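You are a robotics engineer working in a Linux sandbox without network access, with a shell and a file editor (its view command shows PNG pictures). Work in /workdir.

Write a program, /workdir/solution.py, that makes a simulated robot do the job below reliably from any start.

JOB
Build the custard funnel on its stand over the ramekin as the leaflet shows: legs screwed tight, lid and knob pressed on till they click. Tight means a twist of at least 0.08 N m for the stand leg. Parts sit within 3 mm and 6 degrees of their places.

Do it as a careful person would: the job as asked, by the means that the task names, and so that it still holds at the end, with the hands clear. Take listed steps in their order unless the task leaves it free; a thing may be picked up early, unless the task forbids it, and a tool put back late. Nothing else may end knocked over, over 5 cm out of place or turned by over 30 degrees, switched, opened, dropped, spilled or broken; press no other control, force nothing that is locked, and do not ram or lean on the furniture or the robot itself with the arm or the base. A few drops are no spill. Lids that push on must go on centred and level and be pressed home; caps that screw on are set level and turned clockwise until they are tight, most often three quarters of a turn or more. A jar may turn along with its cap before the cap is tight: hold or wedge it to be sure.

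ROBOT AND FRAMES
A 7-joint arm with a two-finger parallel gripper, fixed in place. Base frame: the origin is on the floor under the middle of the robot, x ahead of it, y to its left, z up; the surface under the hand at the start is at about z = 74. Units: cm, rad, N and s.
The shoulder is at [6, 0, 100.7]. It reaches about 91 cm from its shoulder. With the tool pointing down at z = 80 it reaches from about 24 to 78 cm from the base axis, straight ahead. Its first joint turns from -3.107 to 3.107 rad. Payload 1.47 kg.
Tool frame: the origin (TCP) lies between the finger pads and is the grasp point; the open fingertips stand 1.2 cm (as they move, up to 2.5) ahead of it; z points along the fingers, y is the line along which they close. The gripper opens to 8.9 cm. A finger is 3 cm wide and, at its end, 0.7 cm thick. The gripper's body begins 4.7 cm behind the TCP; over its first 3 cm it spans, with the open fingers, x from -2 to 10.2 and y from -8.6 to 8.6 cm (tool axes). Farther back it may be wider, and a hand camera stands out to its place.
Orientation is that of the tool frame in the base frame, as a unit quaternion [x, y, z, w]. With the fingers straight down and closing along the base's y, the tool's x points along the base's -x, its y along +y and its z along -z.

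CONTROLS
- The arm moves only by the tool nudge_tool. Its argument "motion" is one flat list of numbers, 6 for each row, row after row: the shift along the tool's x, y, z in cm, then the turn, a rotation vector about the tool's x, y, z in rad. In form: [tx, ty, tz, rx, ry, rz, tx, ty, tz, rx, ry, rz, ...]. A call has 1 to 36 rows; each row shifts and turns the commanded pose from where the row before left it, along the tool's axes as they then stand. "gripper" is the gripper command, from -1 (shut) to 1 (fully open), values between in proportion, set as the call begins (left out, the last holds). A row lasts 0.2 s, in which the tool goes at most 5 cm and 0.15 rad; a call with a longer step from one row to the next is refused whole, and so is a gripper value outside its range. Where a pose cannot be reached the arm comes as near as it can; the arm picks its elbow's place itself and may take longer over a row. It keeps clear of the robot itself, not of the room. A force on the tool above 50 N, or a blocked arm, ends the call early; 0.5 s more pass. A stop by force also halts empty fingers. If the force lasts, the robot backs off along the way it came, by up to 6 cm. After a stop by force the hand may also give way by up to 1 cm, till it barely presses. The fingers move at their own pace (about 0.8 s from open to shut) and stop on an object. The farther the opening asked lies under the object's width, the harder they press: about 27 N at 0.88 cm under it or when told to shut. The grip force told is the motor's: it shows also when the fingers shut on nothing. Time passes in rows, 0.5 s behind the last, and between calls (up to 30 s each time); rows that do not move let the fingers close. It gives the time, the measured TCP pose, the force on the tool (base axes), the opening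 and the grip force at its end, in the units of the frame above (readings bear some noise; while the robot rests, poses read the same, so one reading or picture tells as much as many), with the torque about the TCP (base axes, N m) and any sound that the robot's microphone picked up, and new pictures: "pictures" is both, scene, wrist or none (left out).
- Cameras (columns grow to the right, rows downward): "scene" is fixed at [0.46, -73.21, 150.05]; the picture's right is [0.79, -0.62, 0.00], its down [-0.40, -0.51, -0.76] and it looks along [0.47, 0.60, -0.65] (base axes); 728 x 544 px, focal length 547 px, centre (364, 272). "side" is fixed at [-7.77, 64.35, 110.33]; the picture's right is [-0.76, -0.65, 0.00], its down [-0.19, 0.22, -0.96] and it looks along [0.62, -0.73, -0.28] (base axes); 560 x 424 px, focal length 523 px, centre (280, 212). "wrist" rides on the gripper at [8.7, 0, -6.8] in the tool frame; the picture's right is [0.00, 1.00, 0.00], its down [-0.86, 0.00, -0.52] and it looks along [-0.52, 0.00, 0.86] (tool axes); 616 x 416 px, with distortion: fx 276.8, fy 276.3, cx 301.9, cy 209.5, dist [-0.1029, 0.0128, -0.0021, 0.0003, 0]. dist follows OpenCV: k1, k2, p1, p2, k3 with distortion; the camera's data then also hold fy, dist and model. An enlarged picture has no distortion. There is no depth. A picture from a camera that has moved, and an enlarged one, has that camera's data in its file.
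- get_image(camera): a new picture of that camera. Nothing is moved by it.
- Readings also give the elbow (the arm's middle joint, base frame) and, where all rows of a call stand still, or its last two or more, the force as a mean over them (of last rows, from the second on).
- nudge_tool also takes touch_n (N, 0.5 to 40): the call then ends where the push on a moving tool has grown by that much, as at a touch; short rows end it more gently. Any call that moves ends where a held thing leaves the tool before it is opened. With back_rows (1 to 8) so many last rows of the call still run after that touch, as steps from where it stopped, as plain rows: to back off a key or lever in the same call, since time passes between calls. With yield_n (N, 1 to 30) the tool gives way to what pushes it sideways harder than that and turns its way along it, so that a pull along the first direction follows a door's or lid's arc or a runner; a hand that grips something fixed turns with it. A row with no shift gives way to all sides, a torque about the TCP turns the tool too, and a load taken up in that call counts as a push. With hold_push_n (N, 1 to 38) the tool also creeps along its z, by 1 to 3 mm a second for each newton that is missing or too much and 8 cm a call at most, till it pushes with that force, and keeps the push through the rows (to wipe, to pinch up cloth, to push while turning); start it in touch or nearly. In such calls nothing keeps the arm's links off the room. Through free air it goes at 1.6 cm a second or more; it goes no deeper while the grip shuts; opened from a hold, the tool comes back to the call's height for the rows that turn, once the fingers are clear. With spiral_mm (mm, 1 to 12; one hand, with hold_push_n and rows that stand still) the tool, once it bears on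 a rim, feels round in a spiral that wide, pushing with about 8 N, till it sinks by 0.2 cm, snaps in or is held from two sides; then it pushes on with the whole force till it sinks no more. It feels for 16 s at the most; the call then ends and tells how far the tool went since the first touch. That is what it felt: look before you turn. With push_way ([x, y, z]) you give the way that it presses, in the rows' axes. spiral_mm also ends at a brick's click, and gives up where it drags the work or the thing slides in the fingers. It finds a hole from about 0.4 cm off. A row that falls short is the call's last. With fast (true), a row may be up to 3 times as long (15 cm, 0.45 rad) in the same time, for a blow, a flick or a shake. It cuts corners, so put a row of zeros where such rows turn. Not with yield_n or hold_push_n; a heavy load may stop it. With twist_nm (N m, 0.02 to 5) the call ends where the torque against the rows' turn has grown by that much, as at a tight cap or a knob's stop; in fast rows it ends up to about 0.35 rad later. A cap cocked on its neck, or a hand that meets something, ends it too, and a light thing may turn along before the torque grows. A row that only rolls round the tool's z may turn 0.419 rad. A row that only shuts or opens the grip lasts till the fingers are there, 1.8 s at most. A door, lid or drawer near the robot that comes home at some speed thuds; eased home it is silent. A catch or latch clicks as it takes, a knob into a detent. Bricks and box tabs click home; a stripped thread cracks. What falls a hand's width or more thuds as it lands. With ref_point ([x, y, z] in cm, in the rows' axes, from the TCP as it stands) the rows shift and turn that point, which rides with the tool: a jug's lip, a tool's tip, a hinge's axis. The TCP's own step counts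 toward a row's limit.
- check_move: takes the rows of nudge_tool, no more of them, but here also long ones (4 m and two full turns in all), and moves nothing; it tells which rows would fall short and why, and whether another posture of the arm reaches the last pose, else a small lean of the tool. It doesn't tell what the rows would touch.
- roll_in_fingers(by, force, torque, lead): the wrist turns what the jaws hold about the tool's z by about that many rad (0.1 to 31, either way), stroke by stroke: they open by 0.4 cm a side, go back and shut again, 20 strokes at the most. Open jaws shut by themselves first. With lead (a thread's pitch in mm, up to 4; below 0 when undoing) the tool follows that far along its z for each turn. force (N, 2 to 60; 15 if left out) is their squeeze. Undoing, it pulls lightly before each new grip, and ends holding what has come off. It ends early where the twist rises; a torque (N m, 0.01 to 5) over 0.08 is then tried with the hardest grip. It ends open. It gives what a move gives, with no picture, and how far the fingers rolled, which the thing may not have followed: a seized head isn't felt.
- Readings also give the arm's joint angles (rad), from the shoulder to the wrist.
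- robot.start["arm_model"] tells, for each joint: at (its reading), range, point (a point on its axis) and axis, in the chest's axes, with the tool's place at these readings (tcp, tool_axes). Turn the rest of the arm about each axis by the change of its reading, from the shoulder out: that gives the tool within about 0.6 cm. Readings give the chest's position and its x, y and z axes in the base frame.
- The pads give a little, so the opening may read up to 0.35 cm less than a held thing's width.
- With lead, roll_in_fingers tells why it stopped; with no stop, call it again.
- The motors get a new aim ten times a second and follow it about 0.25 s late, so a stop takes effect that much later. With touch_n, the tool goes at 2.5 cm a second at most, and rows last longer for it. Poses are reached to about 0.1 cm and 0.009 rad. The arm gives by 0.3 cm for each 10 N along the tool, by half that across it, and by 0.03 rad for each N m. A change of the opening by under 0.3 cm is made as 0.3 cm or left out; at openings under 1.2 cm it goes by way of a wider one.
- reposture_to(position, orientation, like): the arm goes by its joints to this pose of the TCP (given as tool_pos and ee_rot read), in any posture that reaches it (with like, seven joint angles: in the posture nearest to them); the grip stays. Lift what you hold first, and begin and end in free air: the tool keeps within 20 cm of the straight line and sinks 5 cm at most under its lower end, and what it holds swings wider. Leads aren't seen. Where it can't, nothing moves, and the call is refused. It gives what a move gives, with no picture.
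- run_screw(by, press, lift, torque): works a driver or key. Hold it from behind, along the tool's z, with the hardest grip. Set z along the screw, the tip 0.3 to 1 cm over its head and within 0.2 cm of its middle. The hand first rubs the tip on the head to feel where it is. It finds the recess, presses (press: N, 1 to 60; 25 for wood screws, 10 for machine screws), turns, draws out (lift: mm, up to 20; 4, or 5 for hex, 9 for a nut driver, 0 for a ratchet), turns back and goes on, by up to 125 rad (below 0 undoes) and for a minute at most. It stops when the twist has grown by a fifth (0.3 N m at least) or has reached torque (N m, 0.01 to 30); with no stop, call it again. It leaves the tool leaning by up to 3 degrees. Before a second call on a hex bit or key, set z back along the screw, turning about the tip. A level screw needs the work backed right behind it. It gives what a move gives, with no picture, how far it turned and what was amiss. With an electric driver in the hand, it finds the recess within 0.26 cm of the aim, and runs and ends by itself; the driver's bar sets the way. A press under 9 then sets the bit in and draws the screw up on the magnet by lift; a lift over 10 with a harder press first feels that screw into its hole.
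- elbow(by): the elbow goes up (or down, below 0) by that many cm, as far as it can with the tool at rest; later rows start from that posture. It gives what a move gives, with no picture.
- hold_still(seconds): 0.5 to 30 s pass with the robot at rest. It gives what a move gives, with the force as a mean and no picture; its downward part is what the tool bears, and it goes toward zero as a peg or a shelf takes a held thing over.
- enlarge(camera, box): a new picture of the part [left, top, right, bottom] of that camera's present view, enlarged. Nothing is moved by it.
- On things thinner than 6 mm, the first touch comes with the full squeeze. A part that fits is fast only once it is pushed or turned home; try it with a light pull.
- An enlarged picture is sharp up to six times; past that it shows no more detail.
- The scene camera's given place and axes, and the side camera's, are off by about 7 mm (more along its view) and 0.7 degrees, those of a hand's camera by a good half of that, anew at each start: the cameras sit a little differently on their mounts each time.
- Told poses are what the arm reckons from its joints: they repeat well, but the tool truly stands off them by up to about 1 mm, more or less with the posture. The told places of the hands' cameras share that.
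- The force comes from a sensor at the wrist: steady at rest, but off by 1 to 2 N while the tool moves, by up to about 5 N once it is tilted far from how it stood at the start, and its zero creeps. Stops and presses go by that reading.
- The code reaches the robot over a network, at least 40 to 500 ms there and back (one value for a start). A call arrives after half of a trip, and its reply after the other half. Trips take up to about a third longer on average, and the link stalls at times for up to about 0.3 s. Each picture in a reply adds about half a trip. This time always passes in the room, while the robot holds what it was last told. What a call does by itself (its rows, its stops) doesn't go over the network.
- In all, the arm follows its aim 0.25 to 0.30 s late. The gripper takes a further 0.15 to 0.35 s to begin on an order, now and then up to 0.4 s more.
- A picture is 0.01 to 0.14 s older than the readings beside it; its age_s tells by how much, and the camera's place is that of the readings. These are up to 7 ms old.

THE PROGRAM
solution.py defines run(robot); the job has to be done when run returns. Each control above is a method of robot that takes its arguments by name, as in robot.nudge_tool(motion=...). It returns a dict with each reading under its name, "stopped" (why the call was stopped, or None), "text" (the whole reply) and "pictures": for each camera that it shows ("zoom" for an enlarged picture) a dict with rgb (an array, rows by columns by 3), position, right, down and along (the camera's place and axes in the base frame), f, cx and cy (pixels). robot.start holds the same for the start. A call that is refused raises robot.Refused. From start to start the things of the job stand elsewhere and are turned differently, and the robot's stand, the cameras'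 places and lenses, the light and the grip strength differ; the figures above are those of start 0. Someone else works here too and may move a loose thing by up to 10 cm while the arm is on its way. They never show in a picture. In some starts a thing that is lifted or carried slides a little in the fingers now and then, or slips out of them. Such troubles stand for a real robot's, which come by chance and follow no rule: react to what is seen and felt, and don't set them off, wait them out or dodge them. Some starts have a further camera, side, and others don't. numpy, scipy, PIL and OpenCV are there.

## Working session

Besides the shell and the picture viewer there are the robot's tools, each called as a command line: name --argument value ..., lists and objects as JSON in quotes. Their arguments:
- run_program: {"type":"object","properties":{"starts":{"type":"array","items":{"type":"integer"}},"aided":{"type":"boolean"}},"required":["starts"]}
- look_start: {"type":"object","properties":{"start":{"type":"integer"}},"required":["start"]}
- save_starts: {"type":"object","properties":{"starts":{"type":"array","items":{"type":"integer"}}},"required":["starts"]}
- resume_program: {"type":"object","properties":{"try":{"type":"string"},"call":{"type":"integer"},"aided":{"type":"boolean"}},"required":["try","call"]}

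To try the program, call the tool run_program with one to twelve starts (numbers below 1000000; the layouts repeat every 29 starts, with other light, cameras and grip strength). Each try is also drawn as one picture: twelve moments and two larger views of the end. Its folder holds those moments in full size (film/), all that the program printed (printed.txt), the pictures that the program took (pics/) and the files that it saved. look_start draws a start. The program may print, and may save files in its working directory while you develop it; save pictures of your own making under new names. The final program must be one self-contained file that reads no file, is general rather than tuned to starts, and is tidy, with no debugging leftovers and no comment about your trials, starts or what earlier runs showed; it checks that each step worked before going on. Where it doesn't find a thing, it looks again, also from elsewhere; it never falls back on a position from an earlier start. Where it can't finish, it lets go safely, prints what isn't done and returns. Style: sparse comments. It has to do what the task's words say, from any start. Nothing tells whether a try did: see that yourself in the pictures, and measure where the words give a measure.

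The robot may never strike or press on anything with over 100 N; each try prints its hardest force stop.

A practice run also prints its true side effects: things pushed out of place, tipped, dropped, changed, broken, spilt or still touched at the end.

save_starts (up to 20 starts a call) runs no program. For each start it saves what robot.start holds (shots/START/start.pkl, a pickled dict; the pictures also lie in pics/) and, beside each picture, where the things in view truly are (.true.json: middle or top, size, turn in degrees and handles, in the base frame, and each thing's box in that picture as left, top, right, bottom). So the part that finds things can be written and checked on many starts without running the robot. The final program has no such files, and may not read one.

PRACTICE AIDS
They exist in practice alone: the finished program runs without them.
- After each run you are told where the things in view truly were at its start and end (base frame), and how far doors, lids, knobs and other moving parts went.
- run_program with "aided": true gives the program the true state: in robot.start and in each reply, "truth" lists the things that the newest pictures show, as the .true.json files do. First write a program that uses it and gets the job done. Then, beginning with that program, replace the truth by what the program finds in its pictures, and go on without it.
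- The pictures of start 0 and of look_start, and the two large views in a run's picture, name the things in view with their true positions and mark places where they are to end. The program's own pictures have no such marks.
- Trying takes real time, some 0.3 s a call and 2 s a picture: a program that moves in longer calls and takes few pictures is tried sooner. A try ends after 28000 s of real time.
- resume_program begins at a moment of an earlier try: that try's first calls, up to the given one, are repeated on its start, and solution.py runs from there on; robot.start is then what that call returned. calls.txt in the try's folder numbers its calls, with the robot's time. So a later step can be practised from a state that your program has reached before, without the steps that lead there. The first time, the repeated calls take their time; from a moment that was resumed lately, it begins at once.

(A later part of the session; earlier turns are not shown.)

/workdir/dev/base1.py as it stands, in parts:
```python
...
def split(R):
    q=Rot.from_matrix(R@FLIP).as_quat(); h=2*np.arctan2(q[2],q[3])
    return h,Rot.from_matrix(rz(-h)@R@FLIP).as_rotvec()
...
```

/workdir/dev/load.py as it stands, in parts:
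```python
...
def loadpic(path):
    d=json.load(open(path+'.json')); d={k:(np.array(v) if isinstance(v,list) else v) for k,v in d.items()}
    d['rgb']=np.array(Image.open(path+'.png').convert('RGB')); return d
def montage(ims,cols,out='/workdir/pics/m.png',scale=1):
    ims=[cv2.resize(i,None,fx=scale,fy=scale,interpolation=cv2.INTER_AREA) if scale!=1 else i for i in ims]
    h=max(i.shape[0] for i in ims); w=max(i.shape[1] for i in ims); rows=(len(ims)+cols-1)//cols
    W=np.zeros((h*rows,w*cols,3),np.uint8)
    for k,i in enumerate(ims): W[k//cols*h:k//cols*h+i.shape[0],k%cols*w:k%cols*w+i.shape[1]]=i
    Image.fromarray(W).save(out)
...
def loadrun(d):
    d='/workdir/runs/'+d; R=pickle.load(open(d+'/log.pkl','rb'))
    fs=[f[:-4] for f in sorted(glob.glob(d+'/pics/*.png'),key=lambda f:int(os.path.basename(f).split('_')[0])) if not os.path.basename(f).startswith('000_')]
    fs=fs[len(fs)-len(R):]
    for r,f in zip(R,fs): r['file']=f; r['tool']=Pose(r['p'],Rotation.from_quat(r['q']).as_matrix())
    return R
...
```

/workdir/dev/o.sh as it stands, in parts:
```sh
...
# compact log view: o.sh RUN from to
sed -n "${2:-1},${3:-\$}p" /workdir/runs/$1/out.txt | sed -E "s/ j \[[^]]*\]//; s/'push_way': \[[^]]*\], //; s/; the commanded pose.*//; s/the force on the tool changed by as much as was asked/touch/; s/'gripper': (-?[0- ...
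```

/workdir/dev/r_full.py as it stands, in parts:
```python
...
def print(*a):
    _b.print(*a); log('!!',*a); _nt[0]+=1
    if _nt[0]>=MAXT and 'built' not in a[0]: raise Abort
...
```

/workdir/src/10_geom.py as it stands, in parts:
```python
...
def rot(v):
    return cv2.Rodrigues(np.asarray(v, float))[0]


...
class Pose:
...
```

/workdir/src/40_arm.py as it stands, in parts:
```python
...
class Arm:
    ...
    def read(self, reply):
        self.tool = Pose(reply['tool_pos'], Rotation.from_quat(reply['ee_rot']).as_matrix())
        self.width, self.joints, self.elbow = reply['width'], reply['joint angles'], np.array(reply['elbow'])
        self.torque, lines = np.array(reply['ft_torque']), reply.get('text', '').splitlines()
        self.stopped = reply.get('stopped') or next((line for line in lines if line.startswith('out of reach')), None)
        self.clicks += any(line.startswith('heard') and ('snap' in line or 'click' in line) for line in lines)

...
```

```bash
cd /workdir; grep -n "== mount leg" runs/022_start65/out.txt; awk '/== mount leg 1/{f=1} f' runs/022_start65/out.txt | head -75 | sed -E "s/'push_way': \[[^]]*\], //; s/; the commanded pose.*//; s/the force on the tool changed by as much as was asked/touch/; s/'gripper': (-?[0-9]\.[0-9]{1,2})[0-9]*/g\1/; s/ +/ /g" | cut -c1-260
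```

```text
51:== mount leg 1 call 48
== mount leg 1 call 48
 #49 t112.3 n14 {g1.0} [53.8 10.51 99.99] F [-0.4 -0.1 -0.9] Mz 0.01 w 8.88 j [ 0.04 -0.01 1.21 -0.18] 
 #51 t114.6 n7 {g1.0} [ 46.42 27.33 100.15] F [-0.1 -0.1 -0.6] Mz 0.01 w 8.88 j [ 0.22 -0.01 1.2 0.2 ] 
 settle leg 0.50 [51.3 19.42 82.73] by [-0. -0.02 0.03] err [0.2 0.02 0.03] tilt 0.1/0
 settle leg 0.49 [51.3 19.42 82.72] by [-0. -0.02 0.12] err [0.2 0.02 0.02] tilt 0.1/0
 settle leg 0.01 [49.09 17.28 82.7 ] by [ 0.04 0.09 -0. ] err [-2.01 -2.12 -0. ] tilt 0.6/0
 settle leg 0.50 [51.3 19.42 82.72] by [-0. 0. -0.] err [0.2 0.02 0.02] tilt 0.1/0
 > examine leg 1 0 cpu 1.4
 > choose_hold leg 1 cost 0.24 lean 0.00 head -0.39 open 3.2 contact [-0. 0. 1.04] cpu 0.6
 #53 t118.3 n5 {g-0.28} [51.4 19.39 94.45] F [ 0.3 0. -0.5] Mz 0.0 w 3.19 j [ 0.13 -0.01 1.06 0.39] 
 settle leg 0.54 [51.33 19.39 82.72] by [ 0.03 -0.03 -0. ] err [ 0.23 -0.01 0.02] tilt 0.0/0
 #55 t123.3 n21 {'touch_n': 4} [51.31 19.38 88.56] F [-0.2 -0.3 -0.6] Mz 0.01 w 3.19 j [ 0.13 -0.03 0.9 0.4 ] 
 #56 t124.8 n1 {g-1.0} [51.33 19.36 88.59] F [-0.3 0. -0.4] Mz 0.01 w 1.41 j [ 0.13 -0.03 0.9 0.41] ['mean force: [-0.24, -0.08, -0.47]']
 #57 t125.7 n1 [51.26 19.37 88.91] F [ 0. 0. -1.1] Mz 0.01 w 1.41 j [ 0.13 -0.03 0.9 0.41] 
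 #58 t129.3 n15 {'touch_n': 6} [51.38 19.39 93.82] F [-0.2 0. -1.2] Mz 0.01 w 1.41 j [ 0.13 -0.02 1.04 0.4 ] 
 > fetch leg 1 cpu 2.1
 #59 t136.0 n29 [46.26 -7.44 97.01] F [ 0. -0.2 -1. ] Mz 0.01 w 1.41 j [-0.26 -0.05 1.1 -2.12] 
 > track_stand True 0.54 [ 40.24 -10.04 75.1 ] 23.0 err [ 0.14 -0.04 0. ] tilt 0.0/0 cpu 0.1
 > check_grip leg 1 by [ 0.1 -0.05 0.13] err [0.06 0.04 0.17] tilt 0.3/0 cpu 0.2
 #62 t140.2 n14 {'touch_n': 5} [46.28 -7.4 91.44] F [-0.1 -0.3 -1. ] Mz 0.01 w 1.41 j [-0.27 -0.04 0.93 -2.15] 
 > track_stand True 0.53 [ 40.24 -10.03 75.1 ] 22.6 err [ 0.14 -0.03 0. ] tilt 0.0/0 cpu 0.1
 > check_grip leg 1 by [ 0. -0. -0.01] err [ 0.08 -0.02 0.09] tilt 0.3/0 cpu 0.2
 > line_up leg 1 0 [0.2 3.14 0. 4.32] cpu 1.0
 #65 t141.7 n1 [46.34 -7.44 90.53] F [ 0. -0.4 -1. ] Mz 0.02 w 1.41 j [-0.27 -0.03 0.91 -2.14] 
 #66 t145.8 n18 {'touch_n': 3} [46.24 -7.45 88.81] F [-0.4 -0.1 0. ] Mz 0.01 w 1.41 j [-0.27 -0.02 0.85 -2.16] ["stopped in row 18: touch
 > lower leg 1 cpu 0.0
 #67 t154.7 n31 {'hold_push_n': 4, 'twist_nm': 0.08} [46.32 -7.43 88.8 ] F [-0.4 -0.1 2.6] Mz 0.03 w 1.41 j [-0.04 -0.03 0.85 2.18] 
 #68 t155.5 n1 [46.29 -7.43 88.87] F [-0.1 -0.3 -1.3] Mz 0.01 w 1.41 j [-0.04 -0.03 0.85 2.18] 
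 #69 t159.8 n18 {'touch_n': 4} [46.31 -7.48 89.81] F [-0.1 -0.2 -1.2] Mz 0.01 w 1.41 j [-0.04 -0.03 0.89 2.18] 
!! leg 1: the thread did not take
 #70 t162.2 n9 [46.39 -7.48 98.88] F [-0.1 -0.4 -1.4] Mz 0.01 w 1.41 j [-0.04 -0.02 1.16 2.17] 
 #71 t170.3 n36 [ 46.35 -7.49 107.92] F [-0.5 0. -1.6] Mz 0.01 w 1.41 j [-0.35 -0.07 1.42 -1.58] 
 #72 t172.4 n7 [46.35 -7.46 97.09] F [-0.1 -0.1 -1.5] Mz 0.01 w 1.41 j [-0.38 -0.07 1.1 -1.71] 
 > track_stand True 0.51 [ 40.22 -10.01 75.1 ] 22.5 err [ 0.12 -0.01 0. ] tilt 0.0/0 cpu 0.1
 > check_grip leg 1 by [ 0. 0.04 -0.17] err [0.12 0.06 0.17] tilt 0.2/0 cpu 0.2
 #75 t176.3 n13 {'touch_n': 5} [46.27 -7.49 91.59] F [-0.2 -0.2 -1.2] Mz 0.01 w 1.41 j [-0.39 -0.06 0.93 -1.72] 
 > track_stand True 0.51 [ 40.21 -10.03 75.1 ] 21.7 err [ 0.11 -0.03 0. ] tilt 0.0/0 cpu 0.1
 > check_grip leg 1 by [-0.04 -0.01 0.01] err [ 0.12 -0. 0.18] tilt 0.3/0 cpu 0.2
 > line_up leg 1 1 [0.32 2.75 0. 3.93] cpu 1.0
 #78 t177.9 n1 [46.35 -7.57 90.61] F [-0.3 -0.3 -1.3] Mz 0.0 w 1.41 j [-0.39 -0.05 0.91 -1.71] 
 #79 t182.2 n18 {'touch_n': 3} [46.31 -7.6 88.95] F [-0.4 -0.4 -0.3] Mz 0.0 w 1.41 j [-0.4 -0.04 0.86 -1.72] ["stopped in row 18: touch
 > lower leg 1 cpu 0.0
 #80 t189.4 n29 {'hold_push_n': 4, 'twist_nm': 0.08} [46.41 -7.53 88.93] F [-1.1 -0.3 3.9] Mz 0.01 w 1.41 j [-0.15 -0.04 0.85 2.22] 
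 #81 t190.3 n1 [46.35 -7.6 88.94] F [ 0.1 -0.2 -0.4] Mz 0.01 w 1.41 j [-0.15 -0.04 0.84 2.21] 
 #82 t194.5 n18 {'touch_n': 4} [46.32 -7.56 89.92] F [-0.2 -0.3 -1.4] Mz 0.01 w 1.41 j [-0.15 -0.04 0.88 2.22] 
!! leg 1: the thread did not take
 #83 t197.0 n9 [46.32 -7.57 98.89] F [-0.2 0. -1.2] Mz 0.0 w 1.41 j [-0.13 -0.05 1.15 2.22] 
 #84 t205.0 n36 [ 46.38 -7.64 106.71] F [-0.4 -0.3 -1.3] Mz 0.01 w 1.41 j [-0.47 -0.11 1.38 -1.25] 
 #85 t206.5 n4 [46.35 -7.57 97.1 ] F [-0.2 -0.2 -1.3] Mz 0.01 w 1.41 j [-0.49 -0.11 1.1 -1.27] 
 > track_stand True 0.50 [ 40.23 -10.02 75.1 ] 23.7 err [ 0.13 -0.02 0. ] tilt 0.0/0 cpu 0.1
 > check_grip leg 1 by [0.02 0. 0. ] err [0.12 0.03 0.09] tilt 0.4/0 cpu 0.2
 #88 t210.5 n13 {'touch_n': 5} [46.24 -7.24 91.63] F [-0.4 -0.1 -1.3] Mz 0.01 w 1.41 j [-0.5 -0.09 0.94 -1.32] 
 > track_stand True 0.50 [ 40.22 -10. 75.1 ] 23.4 err [0.12 0. 0. ] tilt 0.0/0 cpu 0.1
 > check_grip leg 1 by [-0.02 -0. 0.03] err [0.13 0.02 0.16] tilt 0.4/0 cpu 0.2
 > line_up leg 1 2 [0.44 2.36 0. 3.53] cpu 1.0
 #91 t212.0 n1 [46.23 -7.41 90.61] F [-0.1 -0.1 -1.2] Mz 0.0 w 1.41 j [-0.51 -0.07 0.9 -1.32] 
 #92 t216.3 n18 {'touch_n': 3} [46.35 -7.34 88.94] F [-0.6 0. -0.2] Mz 0.01 w 1.41 j [-0.51 -0.05 0.85 -1.33] ["stopped in row 18: touch
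 > lower leg 1 cpu 0.0
 #93 t222.9 n26 {'hold_push_n': 4, 'twist_nm': 0.08} [46.35 -7.32 88.94] F [-0.8 0. 4.4] Mz 0.01 w 1.41 j [-0.26 -0.05 0.87 2.2 ] 
 #94 t223.8 n1 [46.33 -7.31 88.99] F [-0.4 -0.1 -1. ] Mz 0.01 w 1.41 j [-0.26 -0.05 0.87 2.2 ] 
 #95 t228.0 n18 {'touch_n': 4} [46.35 -7.3 89.94] F [-0.6 -0.1 -1.3] Mz 0.01 w 1.41 j [-0.26 -0.05 0.9 2.2 ] 
!! leg 1: the thread did not take
 #96 t230.5 n9 [46.3 -7.29 98.97] F [-0.7 -0.1 -1.4] Mz 0.01 w 1.41 j [-0.24 -0.07 1.17 2.22] 
 #97 t237.6 n32 [51.5 19.35 95.55] F [-0.5 -0.3 -1.1] Mz 0.01 w 1.41 j [ 0.02 -0.01 1.07 0.4 ] 
 #98 t245.7 n36 {'touch_n': 3} [51.23 19.35 88.74] F [-0.8 -0.5 -0.3] Mz 0.01 w 1.41 j [ 0.02 -0.01 0.89 0.39] ["stopped in row 36: touch
 #99 t247.2 n1 {g-0.28} [51.22 19.36 88.74] F [-0.5 -0.3 -0.7] Mz 0.0 w 3.19 j [ 0.02 -0.01 0.89 0.39] ['mean force: [-0.51, -0.34, -0.72]']
 > set_down leg 1 cpu 0.1
 #100 t248.2 n2 [51.16 19.37 93.7 ] F [-0.3 -0.2 -0.9] Mz 0.0 w 3.19 j [ 0.03 -0.01 1.02 0.38] 
 #101 t249.9 n5 {g1.0} [ 46.53 27.27 100.39] F [-0.2 -0.4 -0.9] Mz 0.01 w 8.84 j [ 0.13 -0.01 1.22 0.19] 
 #103 t252.2 n7 {g1.0} [ 53.67 10.2 100.3 ] F [-0.3 -0.2 -0.7] Mz 0.01 w 8.84 j [-0.05 0. 1.21 -0.19] 
 settle leg 0.53 [51.27 19.41 82.75] by [ 0.05 0.09 -0.11] err [0.17 0.01 0.05] tilt 0.1/0
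 settle leg 0.53 [51.27 19.41 82.74] by [0.05 0.09 0.14] err [0.17 0.01 0.04] tilt 0.1/0
 settle leg 0.06 [49.3 21.13 74.59] by [ 0.33 -0.19 -0.11] err [-1.8 1.73 -8.11] tilt 87.3/0
 settle leg 0.53 [51.27 19.41 82.74] by [ 0. -0. -0.01] err [0.17 0.01 0.04] tilt 0.1/0
 > examine leg 1 0 cpu 1.5
```

```bash
cd /workdir && awk '/== mount ring/{f=1} /== mount funnel/{f=0} f' runs/022_start69/out.txt | sed -E "s/ j \[[^]]*\]//; s/'push_way': \[[^]]*\], //; s/; the commanded pose.*//; s/the force on the tool changed by as much as was asked/touch/; s/'gripper': (-?[0-9]\.[0-9]{1,2})[0-9]*/g\1/; s/ +/ /g" | cut -c1-200 | grep -v "settle" | head -90
```

```text
== mount ring call 208
 #209 t510.2 n13 {g1.0} [41.24 16.98 92.22] F [-0.4 0.3 -0.6] Mz 0.01 w 8.88 
 #211 t512.5 n7 {g1.0} [30.3 30.35 92.15] F [-0.5 0.3 -0.4] Mz 0.0 w 8.88 
 > examine ring 0 cpu 1.2
 > choose_hold ring cost 0.79 lean 0.00 head -0.31 open 5.2 contact [-0. 0. 1.69] cpu 0.3
 #213 t516.0 n6 {g0.16} [34.42 30.2 80.51] F [-0.1 -0.4 -0.1] Mz 0.01 w 5.2 
 #215 t519.0 n10 {'touch_n': 4} [34.36 30.14 78.01] F [-0.1 0.1 -0.3] Mz 0.01 w 5.2 
 #216 t521.0 n1 {g-1.0} [34.37 30.15 78.04] F [-0.2 0. -0.5] Mz 0.01 w 3.32 ['mean force: [-0.32, 0.16, -0.37]']
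 #217 t522.1 n1 [34.34 30.13 78.32] F [-0.3 0.1 -1.5] Mz 0.0 w 3.32 
 #218 t525.8 n15 {'touch_n': 6} [34.3 30.13 83.25] F [-0.6 0. -1.6] Mz 0.0 w 3.32 
 > fetch ring cpu 1.6
 #219 t527.4 n19 [34.3 30.06 95.77] F [-0.4 0.1 -0.2] Mz 0.01 w 2.12 ['stopped in row 5: the held thing left the tool
!! ring: the way was cut short: stopped in row 5: the held thing left the tool
 #220 t529.9 n9 [ 34.31 30.06 104.83] F [-0.3 0.4 0. ] Mz 0.0 w 0.0 
 #221 t535.1 n22 [ 46.75 -12.08 96.59] F [-0.2 0.1 -0.1] Mz 0.01 w 0.0 
 > track_stand True 0.62 [41.15 -9.8 75.1 ] 98.0 err [ 0.05 -0. 0. ] tilt 0.0/0 cpu 0.1
!! ring: it slipped out of the fingers
 #223 t537.1 n1 {g0.16} [ 46.73 -12.11 96.59] F [-0.4 0.2 0. ] Mz 0.01 w 5.16 ['mean force: [-0.37, 0.06, -0.06]']
 #224 t539.6 n9 [ 46.71 -12.05 105.67] F [-0.6 0.3 -0.3] Mz 0.0 w 5.16 
 #225 t543.5 n15 {g1.0} [ 38.12 -20.05 96.53] F [-0.5 -0.1 -0.2] Mz 0.01 w 8.88 
 #227 t546.1 n8 {g1.0} [43.3 0.19 95.16] F [-0.6 0.3 -0.2] Mz 0.0 w 8.84 
 > examine ring 0 cpu 1.6
 #229 t548.6 n1 [43.36 0.03 96.99] F [-0.9 0. -0.4] Mz 0.01 w 8.84 
 #231 t551.1 n8 [ 37.79 -19.51 96.88] F [-0.8 0.1 -0.4] Mz 0.0 w 8.88 
 > look_around cpu 0.1
 #233 t553.8 n8 [ 35.52 -36.53 108.94] F [-0.6 0.7 0.1] Mz 0.0 w 8.84 
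 #235 t556.1 n7 [ 47.81 -21.3 109.03] F [-1.2 0.1 -0.1] Mz 0.02 w 8.84 
 #237 t558.4 n7 [ 52.87 -3.43 109.06] F [-0.5 0.3 -0.6] Mz -0.02 w 8.88 
 #239 t560.8 n7 [ 50.09 16.07 109.1 ] F [-0.6 0.1 0.1] Mz -0.03 w 8.88 
 > sweep -0.2719896793648287 cpu 0.1
 > track_stand True 0.51 [41.06 -9.79 75.1 ] 98.4 err [-0.04 0.01 0. ] tilt 0.0/0 cpu 0.3
 #241 t568.9 n9 {g1.0} [32.51 19.29 92.17] F [-0.5 -0.1 0. ] Mz 0.0 w 8.88 
 #243 t571.2 n7 {g1.0} [35.25 36.38 92.11] F [-0.6 0.6 -0.3] Mz 0.01 w 8.84 
 > examine ring -0.9 cpu 1.3
 > choose_hold ring cost 0.78 lean 0.00 head -0.12 open 5.2 contact [-0. 0. 1.69] cpu 0.2
 #245 t575.5 n10 {g0.16} [31.67 31.46 80.53] F [-0.5 0. 0.2] Mz 0.0 w 5.16 
 #247 t578.5 n10 {'touch_n': 4} [31.71 31.56 78.09] F [-0.5 0.1 -0.1] Mz 0.0 w 5.16 
 #248 t580.0 n1 {g-1.0} [31.7 31.57 78.11] F [-0.8 0.4 0.3] Mz 0.0 w 3.32 ['mean force: [-0.64, 0.34, 0.02]']
 #249 t580.9 n1 [31.69 31.58 78.37] F [-0.7 0.3 -1.1] Mz 0.0 w 3.32 
 #250 t584.6 n15 {'touch_n': 6} [31.64 31.59 83.27] F [-0.9 0.2 -1.1] Mz 0.0 w 3.32 
 > fetch ring cpu 8.8
 #251 t591.5 n30 [ 46.73 -12.1 96.83] F [-0.5 0.2 -0.9] Mz 0.0 w 3.28 
 > track_stand True 0.60 [41.15 -9.82 75.1 ] 98.0 err [ 0.05 -0.02 0. ] tilt 0.0/0 cpu 0.1
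 > check_grip ring by [-0.01 -0.23 -0.07] err [ 0.02 -0.11 0.1 ] tilt 1.3/1 cpu 0.4
 #254 t594.4 n7 {'touch_n': 5} [ 46.74 -12.14 94.73] F [-0.5 0.2 -1.4] Mz 0.01 w 3.28 
 > track_stand True 0.60 [41.16 -9.83 75.1 ] 98.0 err [ 0.06 -0.03 0. ] tilt 0.0/0 cpu 0.1
 > check_grip ring by [-0. -0.02 -0.01] err [ 0.08 -0.1 0.08] tilt 0.3/1 cpu 0.3
 > line_up ring 2 [1.02 2.09 0. 0. ] cpu 1.1
 #257 t596.2 n1 [ 46.64 -12.15 93.73] F [-0.4 0.1 -1.2] Mz 0.01 w 3.28 
 #258 t599.3 n22 {'touch_n': 3} [ 46.73 -12.21 92.7 ] F [-0.4 0.2 -0.4] Mz -0.03 w 3.28 ["stopped in row 12: touch
 #259 t600.2 n1 [ 46.66 -12.14 93.07] F [-0.5 0.1 -1.3] Mz 0.0 w 3.28 
 #260 t602.6 n18 {'touch_n': 3} [ 46.65 -12.19 92.62] F [-0.8 -0.7 -0.1] Mz -0.05 w 3.28 ["stopped in row 9: touch
 #261 t603.5 n1 [ 46.62 -12.09 93.14] F [-0.4 0.3 -1.5] Mz 0.0 w 3.28 
 #262 t605.4 n17 {'touch_n': 3} [ 46.74 -12.28 92.65] F [-0.5 0.9 -1.8] Mz -0.07 w 3.28 ["stopped in row 7: touch
 #263 t606.3 n1 [ 46.71 -12.28 93.06] F [-0.8 0.1 -1.4] Mz 0.0 w 3.28 
 #264 t608.4 n18 {'touch_n': 3} [ 46.74 -12.11 92.79] F [-2.2 -0.8 0.7] Mz -0.01 w 3.28 ["stopped in row 7: touch
 #265 t609.3 n1 [ 46.77 -12.06 93.2 ] F [-0.8 0. -1.1] Mz 0.0 w 3.28 
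 #266 t611.7 n19 {'touch_n': 3} [ 46.58 -12.23 92.7 ] F [ 0.3 0.1 -0.8] Mz -0.09 w 3.28 ["stopped in row 9: touch
 #267 t612.7 n1 [ 46.49 -12.21 93.13] F [-0.6 0.1 -1. ] Mz 0.0 w 3.28 
 #268 t614.5 n18 {'touch_n': 3} [ 46.91 -12.3 92.86] F [-1.1 0.1 0.2] Mz -0.04 w 3.28 ["stopped in row 6: touch
 #269 t615.4 n1 [ 46.89 -12.28 93.33] F [-0.7 0.4 -1.1] Mz 0.0 w 3.28 
 #270 t617.4 n19 {'touch_n': 3} [ 46.67 -11.98 92.95] F [ 0. -1.9 -0.3] Mz 0.09 w 3.28 ["stopped in row 7: touch
 #271 t618.3 n1 [ 46.67 -11.91 93.34] F [-0.6 0.1 -1.3] Mz 0.01 w 3.28 
 #272 t620.7 n19 {'touch_n': 3} [ 46.56 -12.33 92.77] F [ 0.4 1.1 -0.6] Mz -0.14 w 3.28 ["stopped in row 9: touch
 #273 t621.6 n1 [ 46.58 -12.38 93.18] F [-0.8 0.2 -1.4] Mz 0.0 w 3.28 
 #274 t623.4 n18 {'touch_n': 3} [ 46.95 -12.13 92.93] F [-1.9 0.2 -0.3] Mz 0.0 w 3.28 ["stopped in row 6: touch
 #275 t624.3 n1 [ 46.93 -12.13 93.41] F [-0.9 0.1 -1.5] Mz 0.0 w 3.28 
 #276 t626.5 n20 {'touch_n': 3} [ 46.49 -12.09 92.89] F [ 0.4 -0.4 -0.4] Mz -0.04 w 3.28 ["stopped in row 8: touch
 #277 t627.4 n1 [ 46.42 -11.95 93.39] F [-0.8 0.1 -1.5] Mz 0.0 w 3.28 
 #278 t629.5 n19 {'touch_n': 3} [ 46.82 -12.53 92.91] F [-1. 0.8 -0.7] Mz 0.0 w 3.28 ["stopped in row 7: touch
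 #279 t630.4 n1 [ 46.8 -12.56 93.4 ] F [-0.5 0.1 -1.3] Mz 0.0 w 3.28 
 #280 t632.5 n20 {'touch_n': 3} [ 46.83 -11.8 93. ] F [-0.7 0.2 0. ] Mz 0.01 w 3.28 ["stopped in row 7: touch
 #281 t633.4 n1 [ 46.77 -11.78 93.49] F [-1. 0.4 -1. ] Mz 0.0 w 3.28 
 #282 t635.8 n20 {'touch_n': 3} [ 46.45 -12.39 92.83] F [-0.7 0.3 -0.3] Mz -0.02 w 3.28 ["stopped in row 8: touch
 #283 t636.7 n1 [ 46.39 -12.39 93.3 ] F [-1.2 0.1 -1.2] Mz 0.0 w 3.28 
!! ring: it does not go down
 #284 t639.2 n9 [ 46.38 -12.43 102.39] F [-1. 0.4 -1.7] Mz 0.0 w 3.28 
 #285 t645.8 n29 [31.57 31.6 85.09] F [-0.8 0.5 -1.5] Mz -0.01 w 3.28 
 #286 t653.7 n36 {'touch_n': 3} [31.73 31.61 78.15] F [-0.9 0.2 -1. ] Mz 0.0 w 3.28 
 #287 t655.0 n3 {'touch_n': 3} [31.8 31.54 78.03] F [-0.1 0.2 0.3] Mz 0.02 w 3.28 ["stopped in row 3: touch
 #288 t656.5 n1 {g0.16} [31.8 31.52 78.03] F [-0.5 0.4 0.1] Mz 0.0 w 5.2 ['mean force: [-0.55, 0.2, 0.29]']
 > set_down ring cpu 0.2
 #289 t657.7 n2 [31.83 31.57 83.03] F [-0.5 0.5 -0.1] Mz -0.01 w 5.2 
 #290 t659.4 n5 {g1.0} [28.81 32.26 92.22] F [-0.7 -0.1 -0.3] Mz 0.0 w 8.88 
 #292 t661.8 n7 {g1.0} [40.43 19.5 92.19] F [-0.8 0.5 0.3] Mz 0.0 w 8.88 
 > examine ring 0 cpu 1.3
 > choose_hold ring cost 0.78 lean 0.00 head -0.09 open 5.2 contact [-0. 0. 1.69] cpu 0.2
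 #294 t665.5 n7 {g0.16} [31.64 31.45 80.5 ] F [-0.7 0.3 0.4] Mz 0.0 w 5.2 
 #296 t668.5 n10 {'touch_n': 4} [31.67 31.26 78.06] F [-0.6 0.4 -0.1] Mz 0.0 w 5.2 
 #297 t670.5 n1 {g-1.0} [31.68 31.25 78.07] F [-0.4 -0.6 -0.1] Mz -0.01 w 3.32 ['mean force: [-0.5, -0.15, 0.02]']
```

```bash
cd /workdir && python3 - <<'EOF'
exec(open('/workdir/dev/load.py').read())
R=loadrun('022_start69'); S=pickle.load(open('runs/022_start69/states.pkl','rb'))
d=S['funnel']; fix=Pose(d['fix'][0],rot(d['fix'][1]))
ims=[]
for r in R:
    n=int(r['id'].split('_')[0])
    if 242<=n<=256 or 293<=n<=310:
        print(r['id'],r['tag'],np.round(r['p'],2),'%.1f'%np.degrees(r['tool'].yaw),[(t['name'][6:],t['centre'],t['yaw'],t['tilt']) for t in r['truth'] if t['name'] in('stand ring','stand leg') and t['centre'][2]!=82.7 and (n>250 or 'ring' in t['name'])])
        if n in(246,255,256,295): ims.append(loadpic(r['file'])['rgb'])
montage(ims,2)
EOF
awk '/== mount ring/{f=1} /== mount funnel/{f=0} f' runs/022_start69/out.txt | grep -E "settle|check_grip|touch_n': 3" | tail -22 | cut -c1-150
```

```text
242_zoom examine ring [32.51 19.29 92.17] -8.5 [('ring', [36.8, 27.4, 76.3], -76.0, 0)]
244_zoom examine ring [35.25 36.38 92.11] -8.8 [('ring', [36.8, 27.4, 76.3], -76.0, 0)]
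246_zoom fetch ring [31.67 31.46 80.53] 44.3 [('ring', [36.8, 27.4, 76.3], -76.0, 0)]
252_zoom line_up ring [ 46.73 -12.1   96.83] -111.6 [('ring', [40.4, -10.6, 94.9], 133.0, 1), ('leg', [47.3, -12.2, 83.1], -18.0, 0), ('leg', [35.9, -13.8, 83.1], 24.0, 0), ('leg', [40.2, -3.2, 83.1], 58.0, 0)]
253_zoom check_grip ring [ 46.73 -12.1   96.83] -111.6 [('ring', [40.4, -10.6, 94.9], 133.0, 1), ('leg', [47.3, -12.2, 83.1], -18.0, 0), ('leg', [35.9, -13.8, 83.1], 24.0, 0), ('leg', [40.2, -3.2, 83.1], 58.0, 0)]
255_zoom line_up ring [ 46.74 -12.14  94.73] -115.2 [('ring', [40.4, -10.3, 92.9], 129.0, 1), ('leg', [47.3, -12.2, 83.1], -18.0, 0), ('leg', [35.9, -13.8, 83.1], 24.0, 0), ('leg', [40.2, -3.2, 83.1], 58.0, 0)]
256_zoom check_grip ring [ 46.74 -12.14  94.73] -115.2 [('ring', [40.4, -10.3, 92.9], 129.0, 1), ('leg', [47.3, -12.2, 83.1], -18.0, 0), ('leg', [35.9, -13.8, 83.1], 24.0, 0), ('leg', [40.2, -3.2, 83.1], 58.0, 0)]
293_zoom examine ring [40.43 19.5  92.19] 42.3 [('ring', [36.8, 27.3, 76.3], -75.0, 0), ('leg', [47.3, -12.2, 83.1], -18.0, 0), ('leg', [35.9, -13.8, 83.1], 24.0, 0), ('leg', [40.2, -3.2, 83.1], 58.0, 0)]
295_zoom fetch ring [31.64 31.45 80.5 ] 45.3 [('ring', [36.8, 27.3, 76.3], -75.0, 0), ('leg', [47.3, -12.2, 83.1], -18.0, 0), ('leg', [35.9, -13.8, 83.1], 24.0, 0), ('leg', [40.2, -3.2, 83.1], 58.0, 0)]
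301_zoom line_up ring [ 47.01 -11.98  96.65] -111.6 [('ring', [40.6, -10.4, 94.9], 129.0, 0), ('leg', [47.3, -12.2, 83.1], -18.0, 0), ('leg', [35.9, -13.8, 83.1], 24.0, 0), ('leg', [40.2, -3.2, 83.1], 58.0, 0)]
302_zoom check_grip ring [ 47.01 -11.98  96.65] -111.6 [('ring', [40.6, -10.4, 94.9], 129.0, 0), ('leg', [47.3, -12.2, 83.1], -18.0, 0), ('leg', [35.9, -13.8, 83.1], 24.0, 0), ('leg', [40.2, -3.2, 83.1], 58.0, 0)]
304_zoom line_up ring [ 46.69 -12.04  94.75] -112.6 [('ring', [40.3, -10.4, 93.0], 128.0, 0), ('leg', [47.3, -12.2, 83.1], -18.0, 0), ('leg', [35.9, -13.8, 83.1], 24.0, 0), ('leg', [40.2, -3.2, 83.1], 58.0, 0)]
305_zoom check_grip ring [ 46.69 -12.04  94.75] -112.6 [('ring', [40.3, -10.4, 93.0], 128.0, 1), ('leg', [47.3, -12.2, 83.1], -18.0, 0), ('leg', [35.9, -13.8, 83.1], 24.0, 0), ('leg', [40.2, -3.2, 83.1], 58.0, 0)]
  #264 t608.4 n18 {'touch_n': 3} [ 46.74 -12.11  92.79] F [-2.2 -0.8  0.7] Mz -0.01 w 3.28 j [ 0.1  -0.    1.    1.72] ["stopped in row 7: the force o
  #266 t611.7 n19 {'touch_n': 3} [ 46.58 -12.23  92.7 ] F [ 0.3  0.1 -0.8] Mz -0.09 w 3.28 j [0.09 0.01 0.99 1.72] ["stopped in row 9: the force on th
  #268 t614.5 n18 {'touch_n': 3} [ 46.91 -12.3   92.86] F [-1.1  0.1  0.2] Mz -0.04 w 3.28 j [ 0.09 -0.    1.    1.72] ["stopped in row 6: the force o
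  #270 t617.4 n19 {'touch_n': 3} [ 46.67 -11.98  92.95] F [ 0.  -1.9 -0.3] Mz 0.09 w 3.28 j [ 0.1  -0.01  0.99  1.73] ["stopped in row 7: the force on
  #272 t620.7 n19 {'touch_n': 3} [ 46.56 -12.33  92.77] F [ 0.4  1.1 -0.6] Mz -0.14 w 3.28 j [0.09 0.   0.99 1.72] ["stopped in row 9: the force on th
  #274 t623.4 n18 {'touch_n': 3} [ 46.95 -12.13  92.93] F [-1.9  0.2 -0.3] Mz 0.0 w 3.28 j [ 0.09 -0.    1.01  1.72] ["stopped in row 6: the force on 
  #276 t626.5 n20 {'touch_n': 3} [ 46.49 -12.09  92.89] F [ 0.4 -0.4 -0.4] Mz -0.04 w 3.28 j [ 0.09 -0.    1.    1.73] ["stopped in row 8: the force o
  #278 t629.5 n19 {'touch_n': 3} [ 46.82 -12.53  92.91] F [-1.   0.8 -0.7] Mz 0.0 w 3.28 j [ 0.09 -0.    1.    1.72] ["stopped in row 7: the force on 
  #280 t632.5 n20 {'touch_n': 3} [ 46.83 -11.8   93.  ] F [-0.7  0.2  0. ] Mz 0.01 w 3.28 j [ 0.09 -0.    1.    1.74] ["stopped in row 7: the force on
  #282 t635.8 n20 {'touch_n': 3} [ 46.45 -12.39  92.83] F [-0.7  0.3 -0.3] Mz -0.02 w 3.28 j [0.08 0.01 1.   1.71] ["stopped in row 8: the force on th
  #286 t653.7 n36 {'touch_n': 3} [31.73 31.61 78.15] F [-0.9  0.2 -1. ] Mz 0.0 w 3.28 j [ 0.5  -0.21  0.51  0.33] 
  #287 t655.0 n3 {'touch_n': 3} [31.8  31.54 78.03] F [-0.1  0.2  0.3] Mz 0.02 w 3.28 j [ 0.5  -0.21  0.51  0.33] ["stopped in row 3: the force on the
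     settle ring 0.60 [35.92 27.05 76.35] by [-0.02 -0.12  0.02] err [ 0.01 -0.    0.05] tilt 0.1/0
     settle ring 0.60 [35.92 27.05 76.35] by [-0.02  0.13  0.05] err [ 0.02 -0.    0.05] tilt 0.1/0
     settle ring 0.05 [33.86 29.11 74.35] by [-0.08 -0.06 -0.05] err [-2.04  2.05 -1.95] tilt 2.3/0
     settle ring 0.60 [35.92 27.05 76.35] by [0. 0. 0.] err [ 0.02 -0.    0.05] tilt 0.1/0
     settle ring 0.59 [35.96 27.07 76.35] by [ 0.05  0.02 -0.  ] err [0.06 0.02 0.05] tilt 0.0/0
   > check_grip ring by [ 0.05 -0.08 -0.03] err [ 0.09 -0.05 -0.01] tilt 0.6/0 cpu 0.3
   > check_grip ring by [ 0.01 -0.01  0.06] err [ 0.1  -0.03  0.01] tilt 0.2/1 cpu 0.3
  #307 t691.5 n22 {'touch_n': 3} [ 46.75 -12.1   91.59] F [-0.9  0.   0.2] Mz 0.0 w 3.32 j [0.02 0.   0.94 1.68] ["stopped in row 21: the force on the
     settle ring 0.58 [41.16 -9.76 89.84] by [0.01 0.06 0.04] err [ 0.03 -0.04  0.04] tilt 0.2/0
     settle ring 0.58 [41.16 -9.77 89.84] by [-0.03  0.15 -0.04] err [ 0.03 -0.04  0.04] tilt 0.2/0
```

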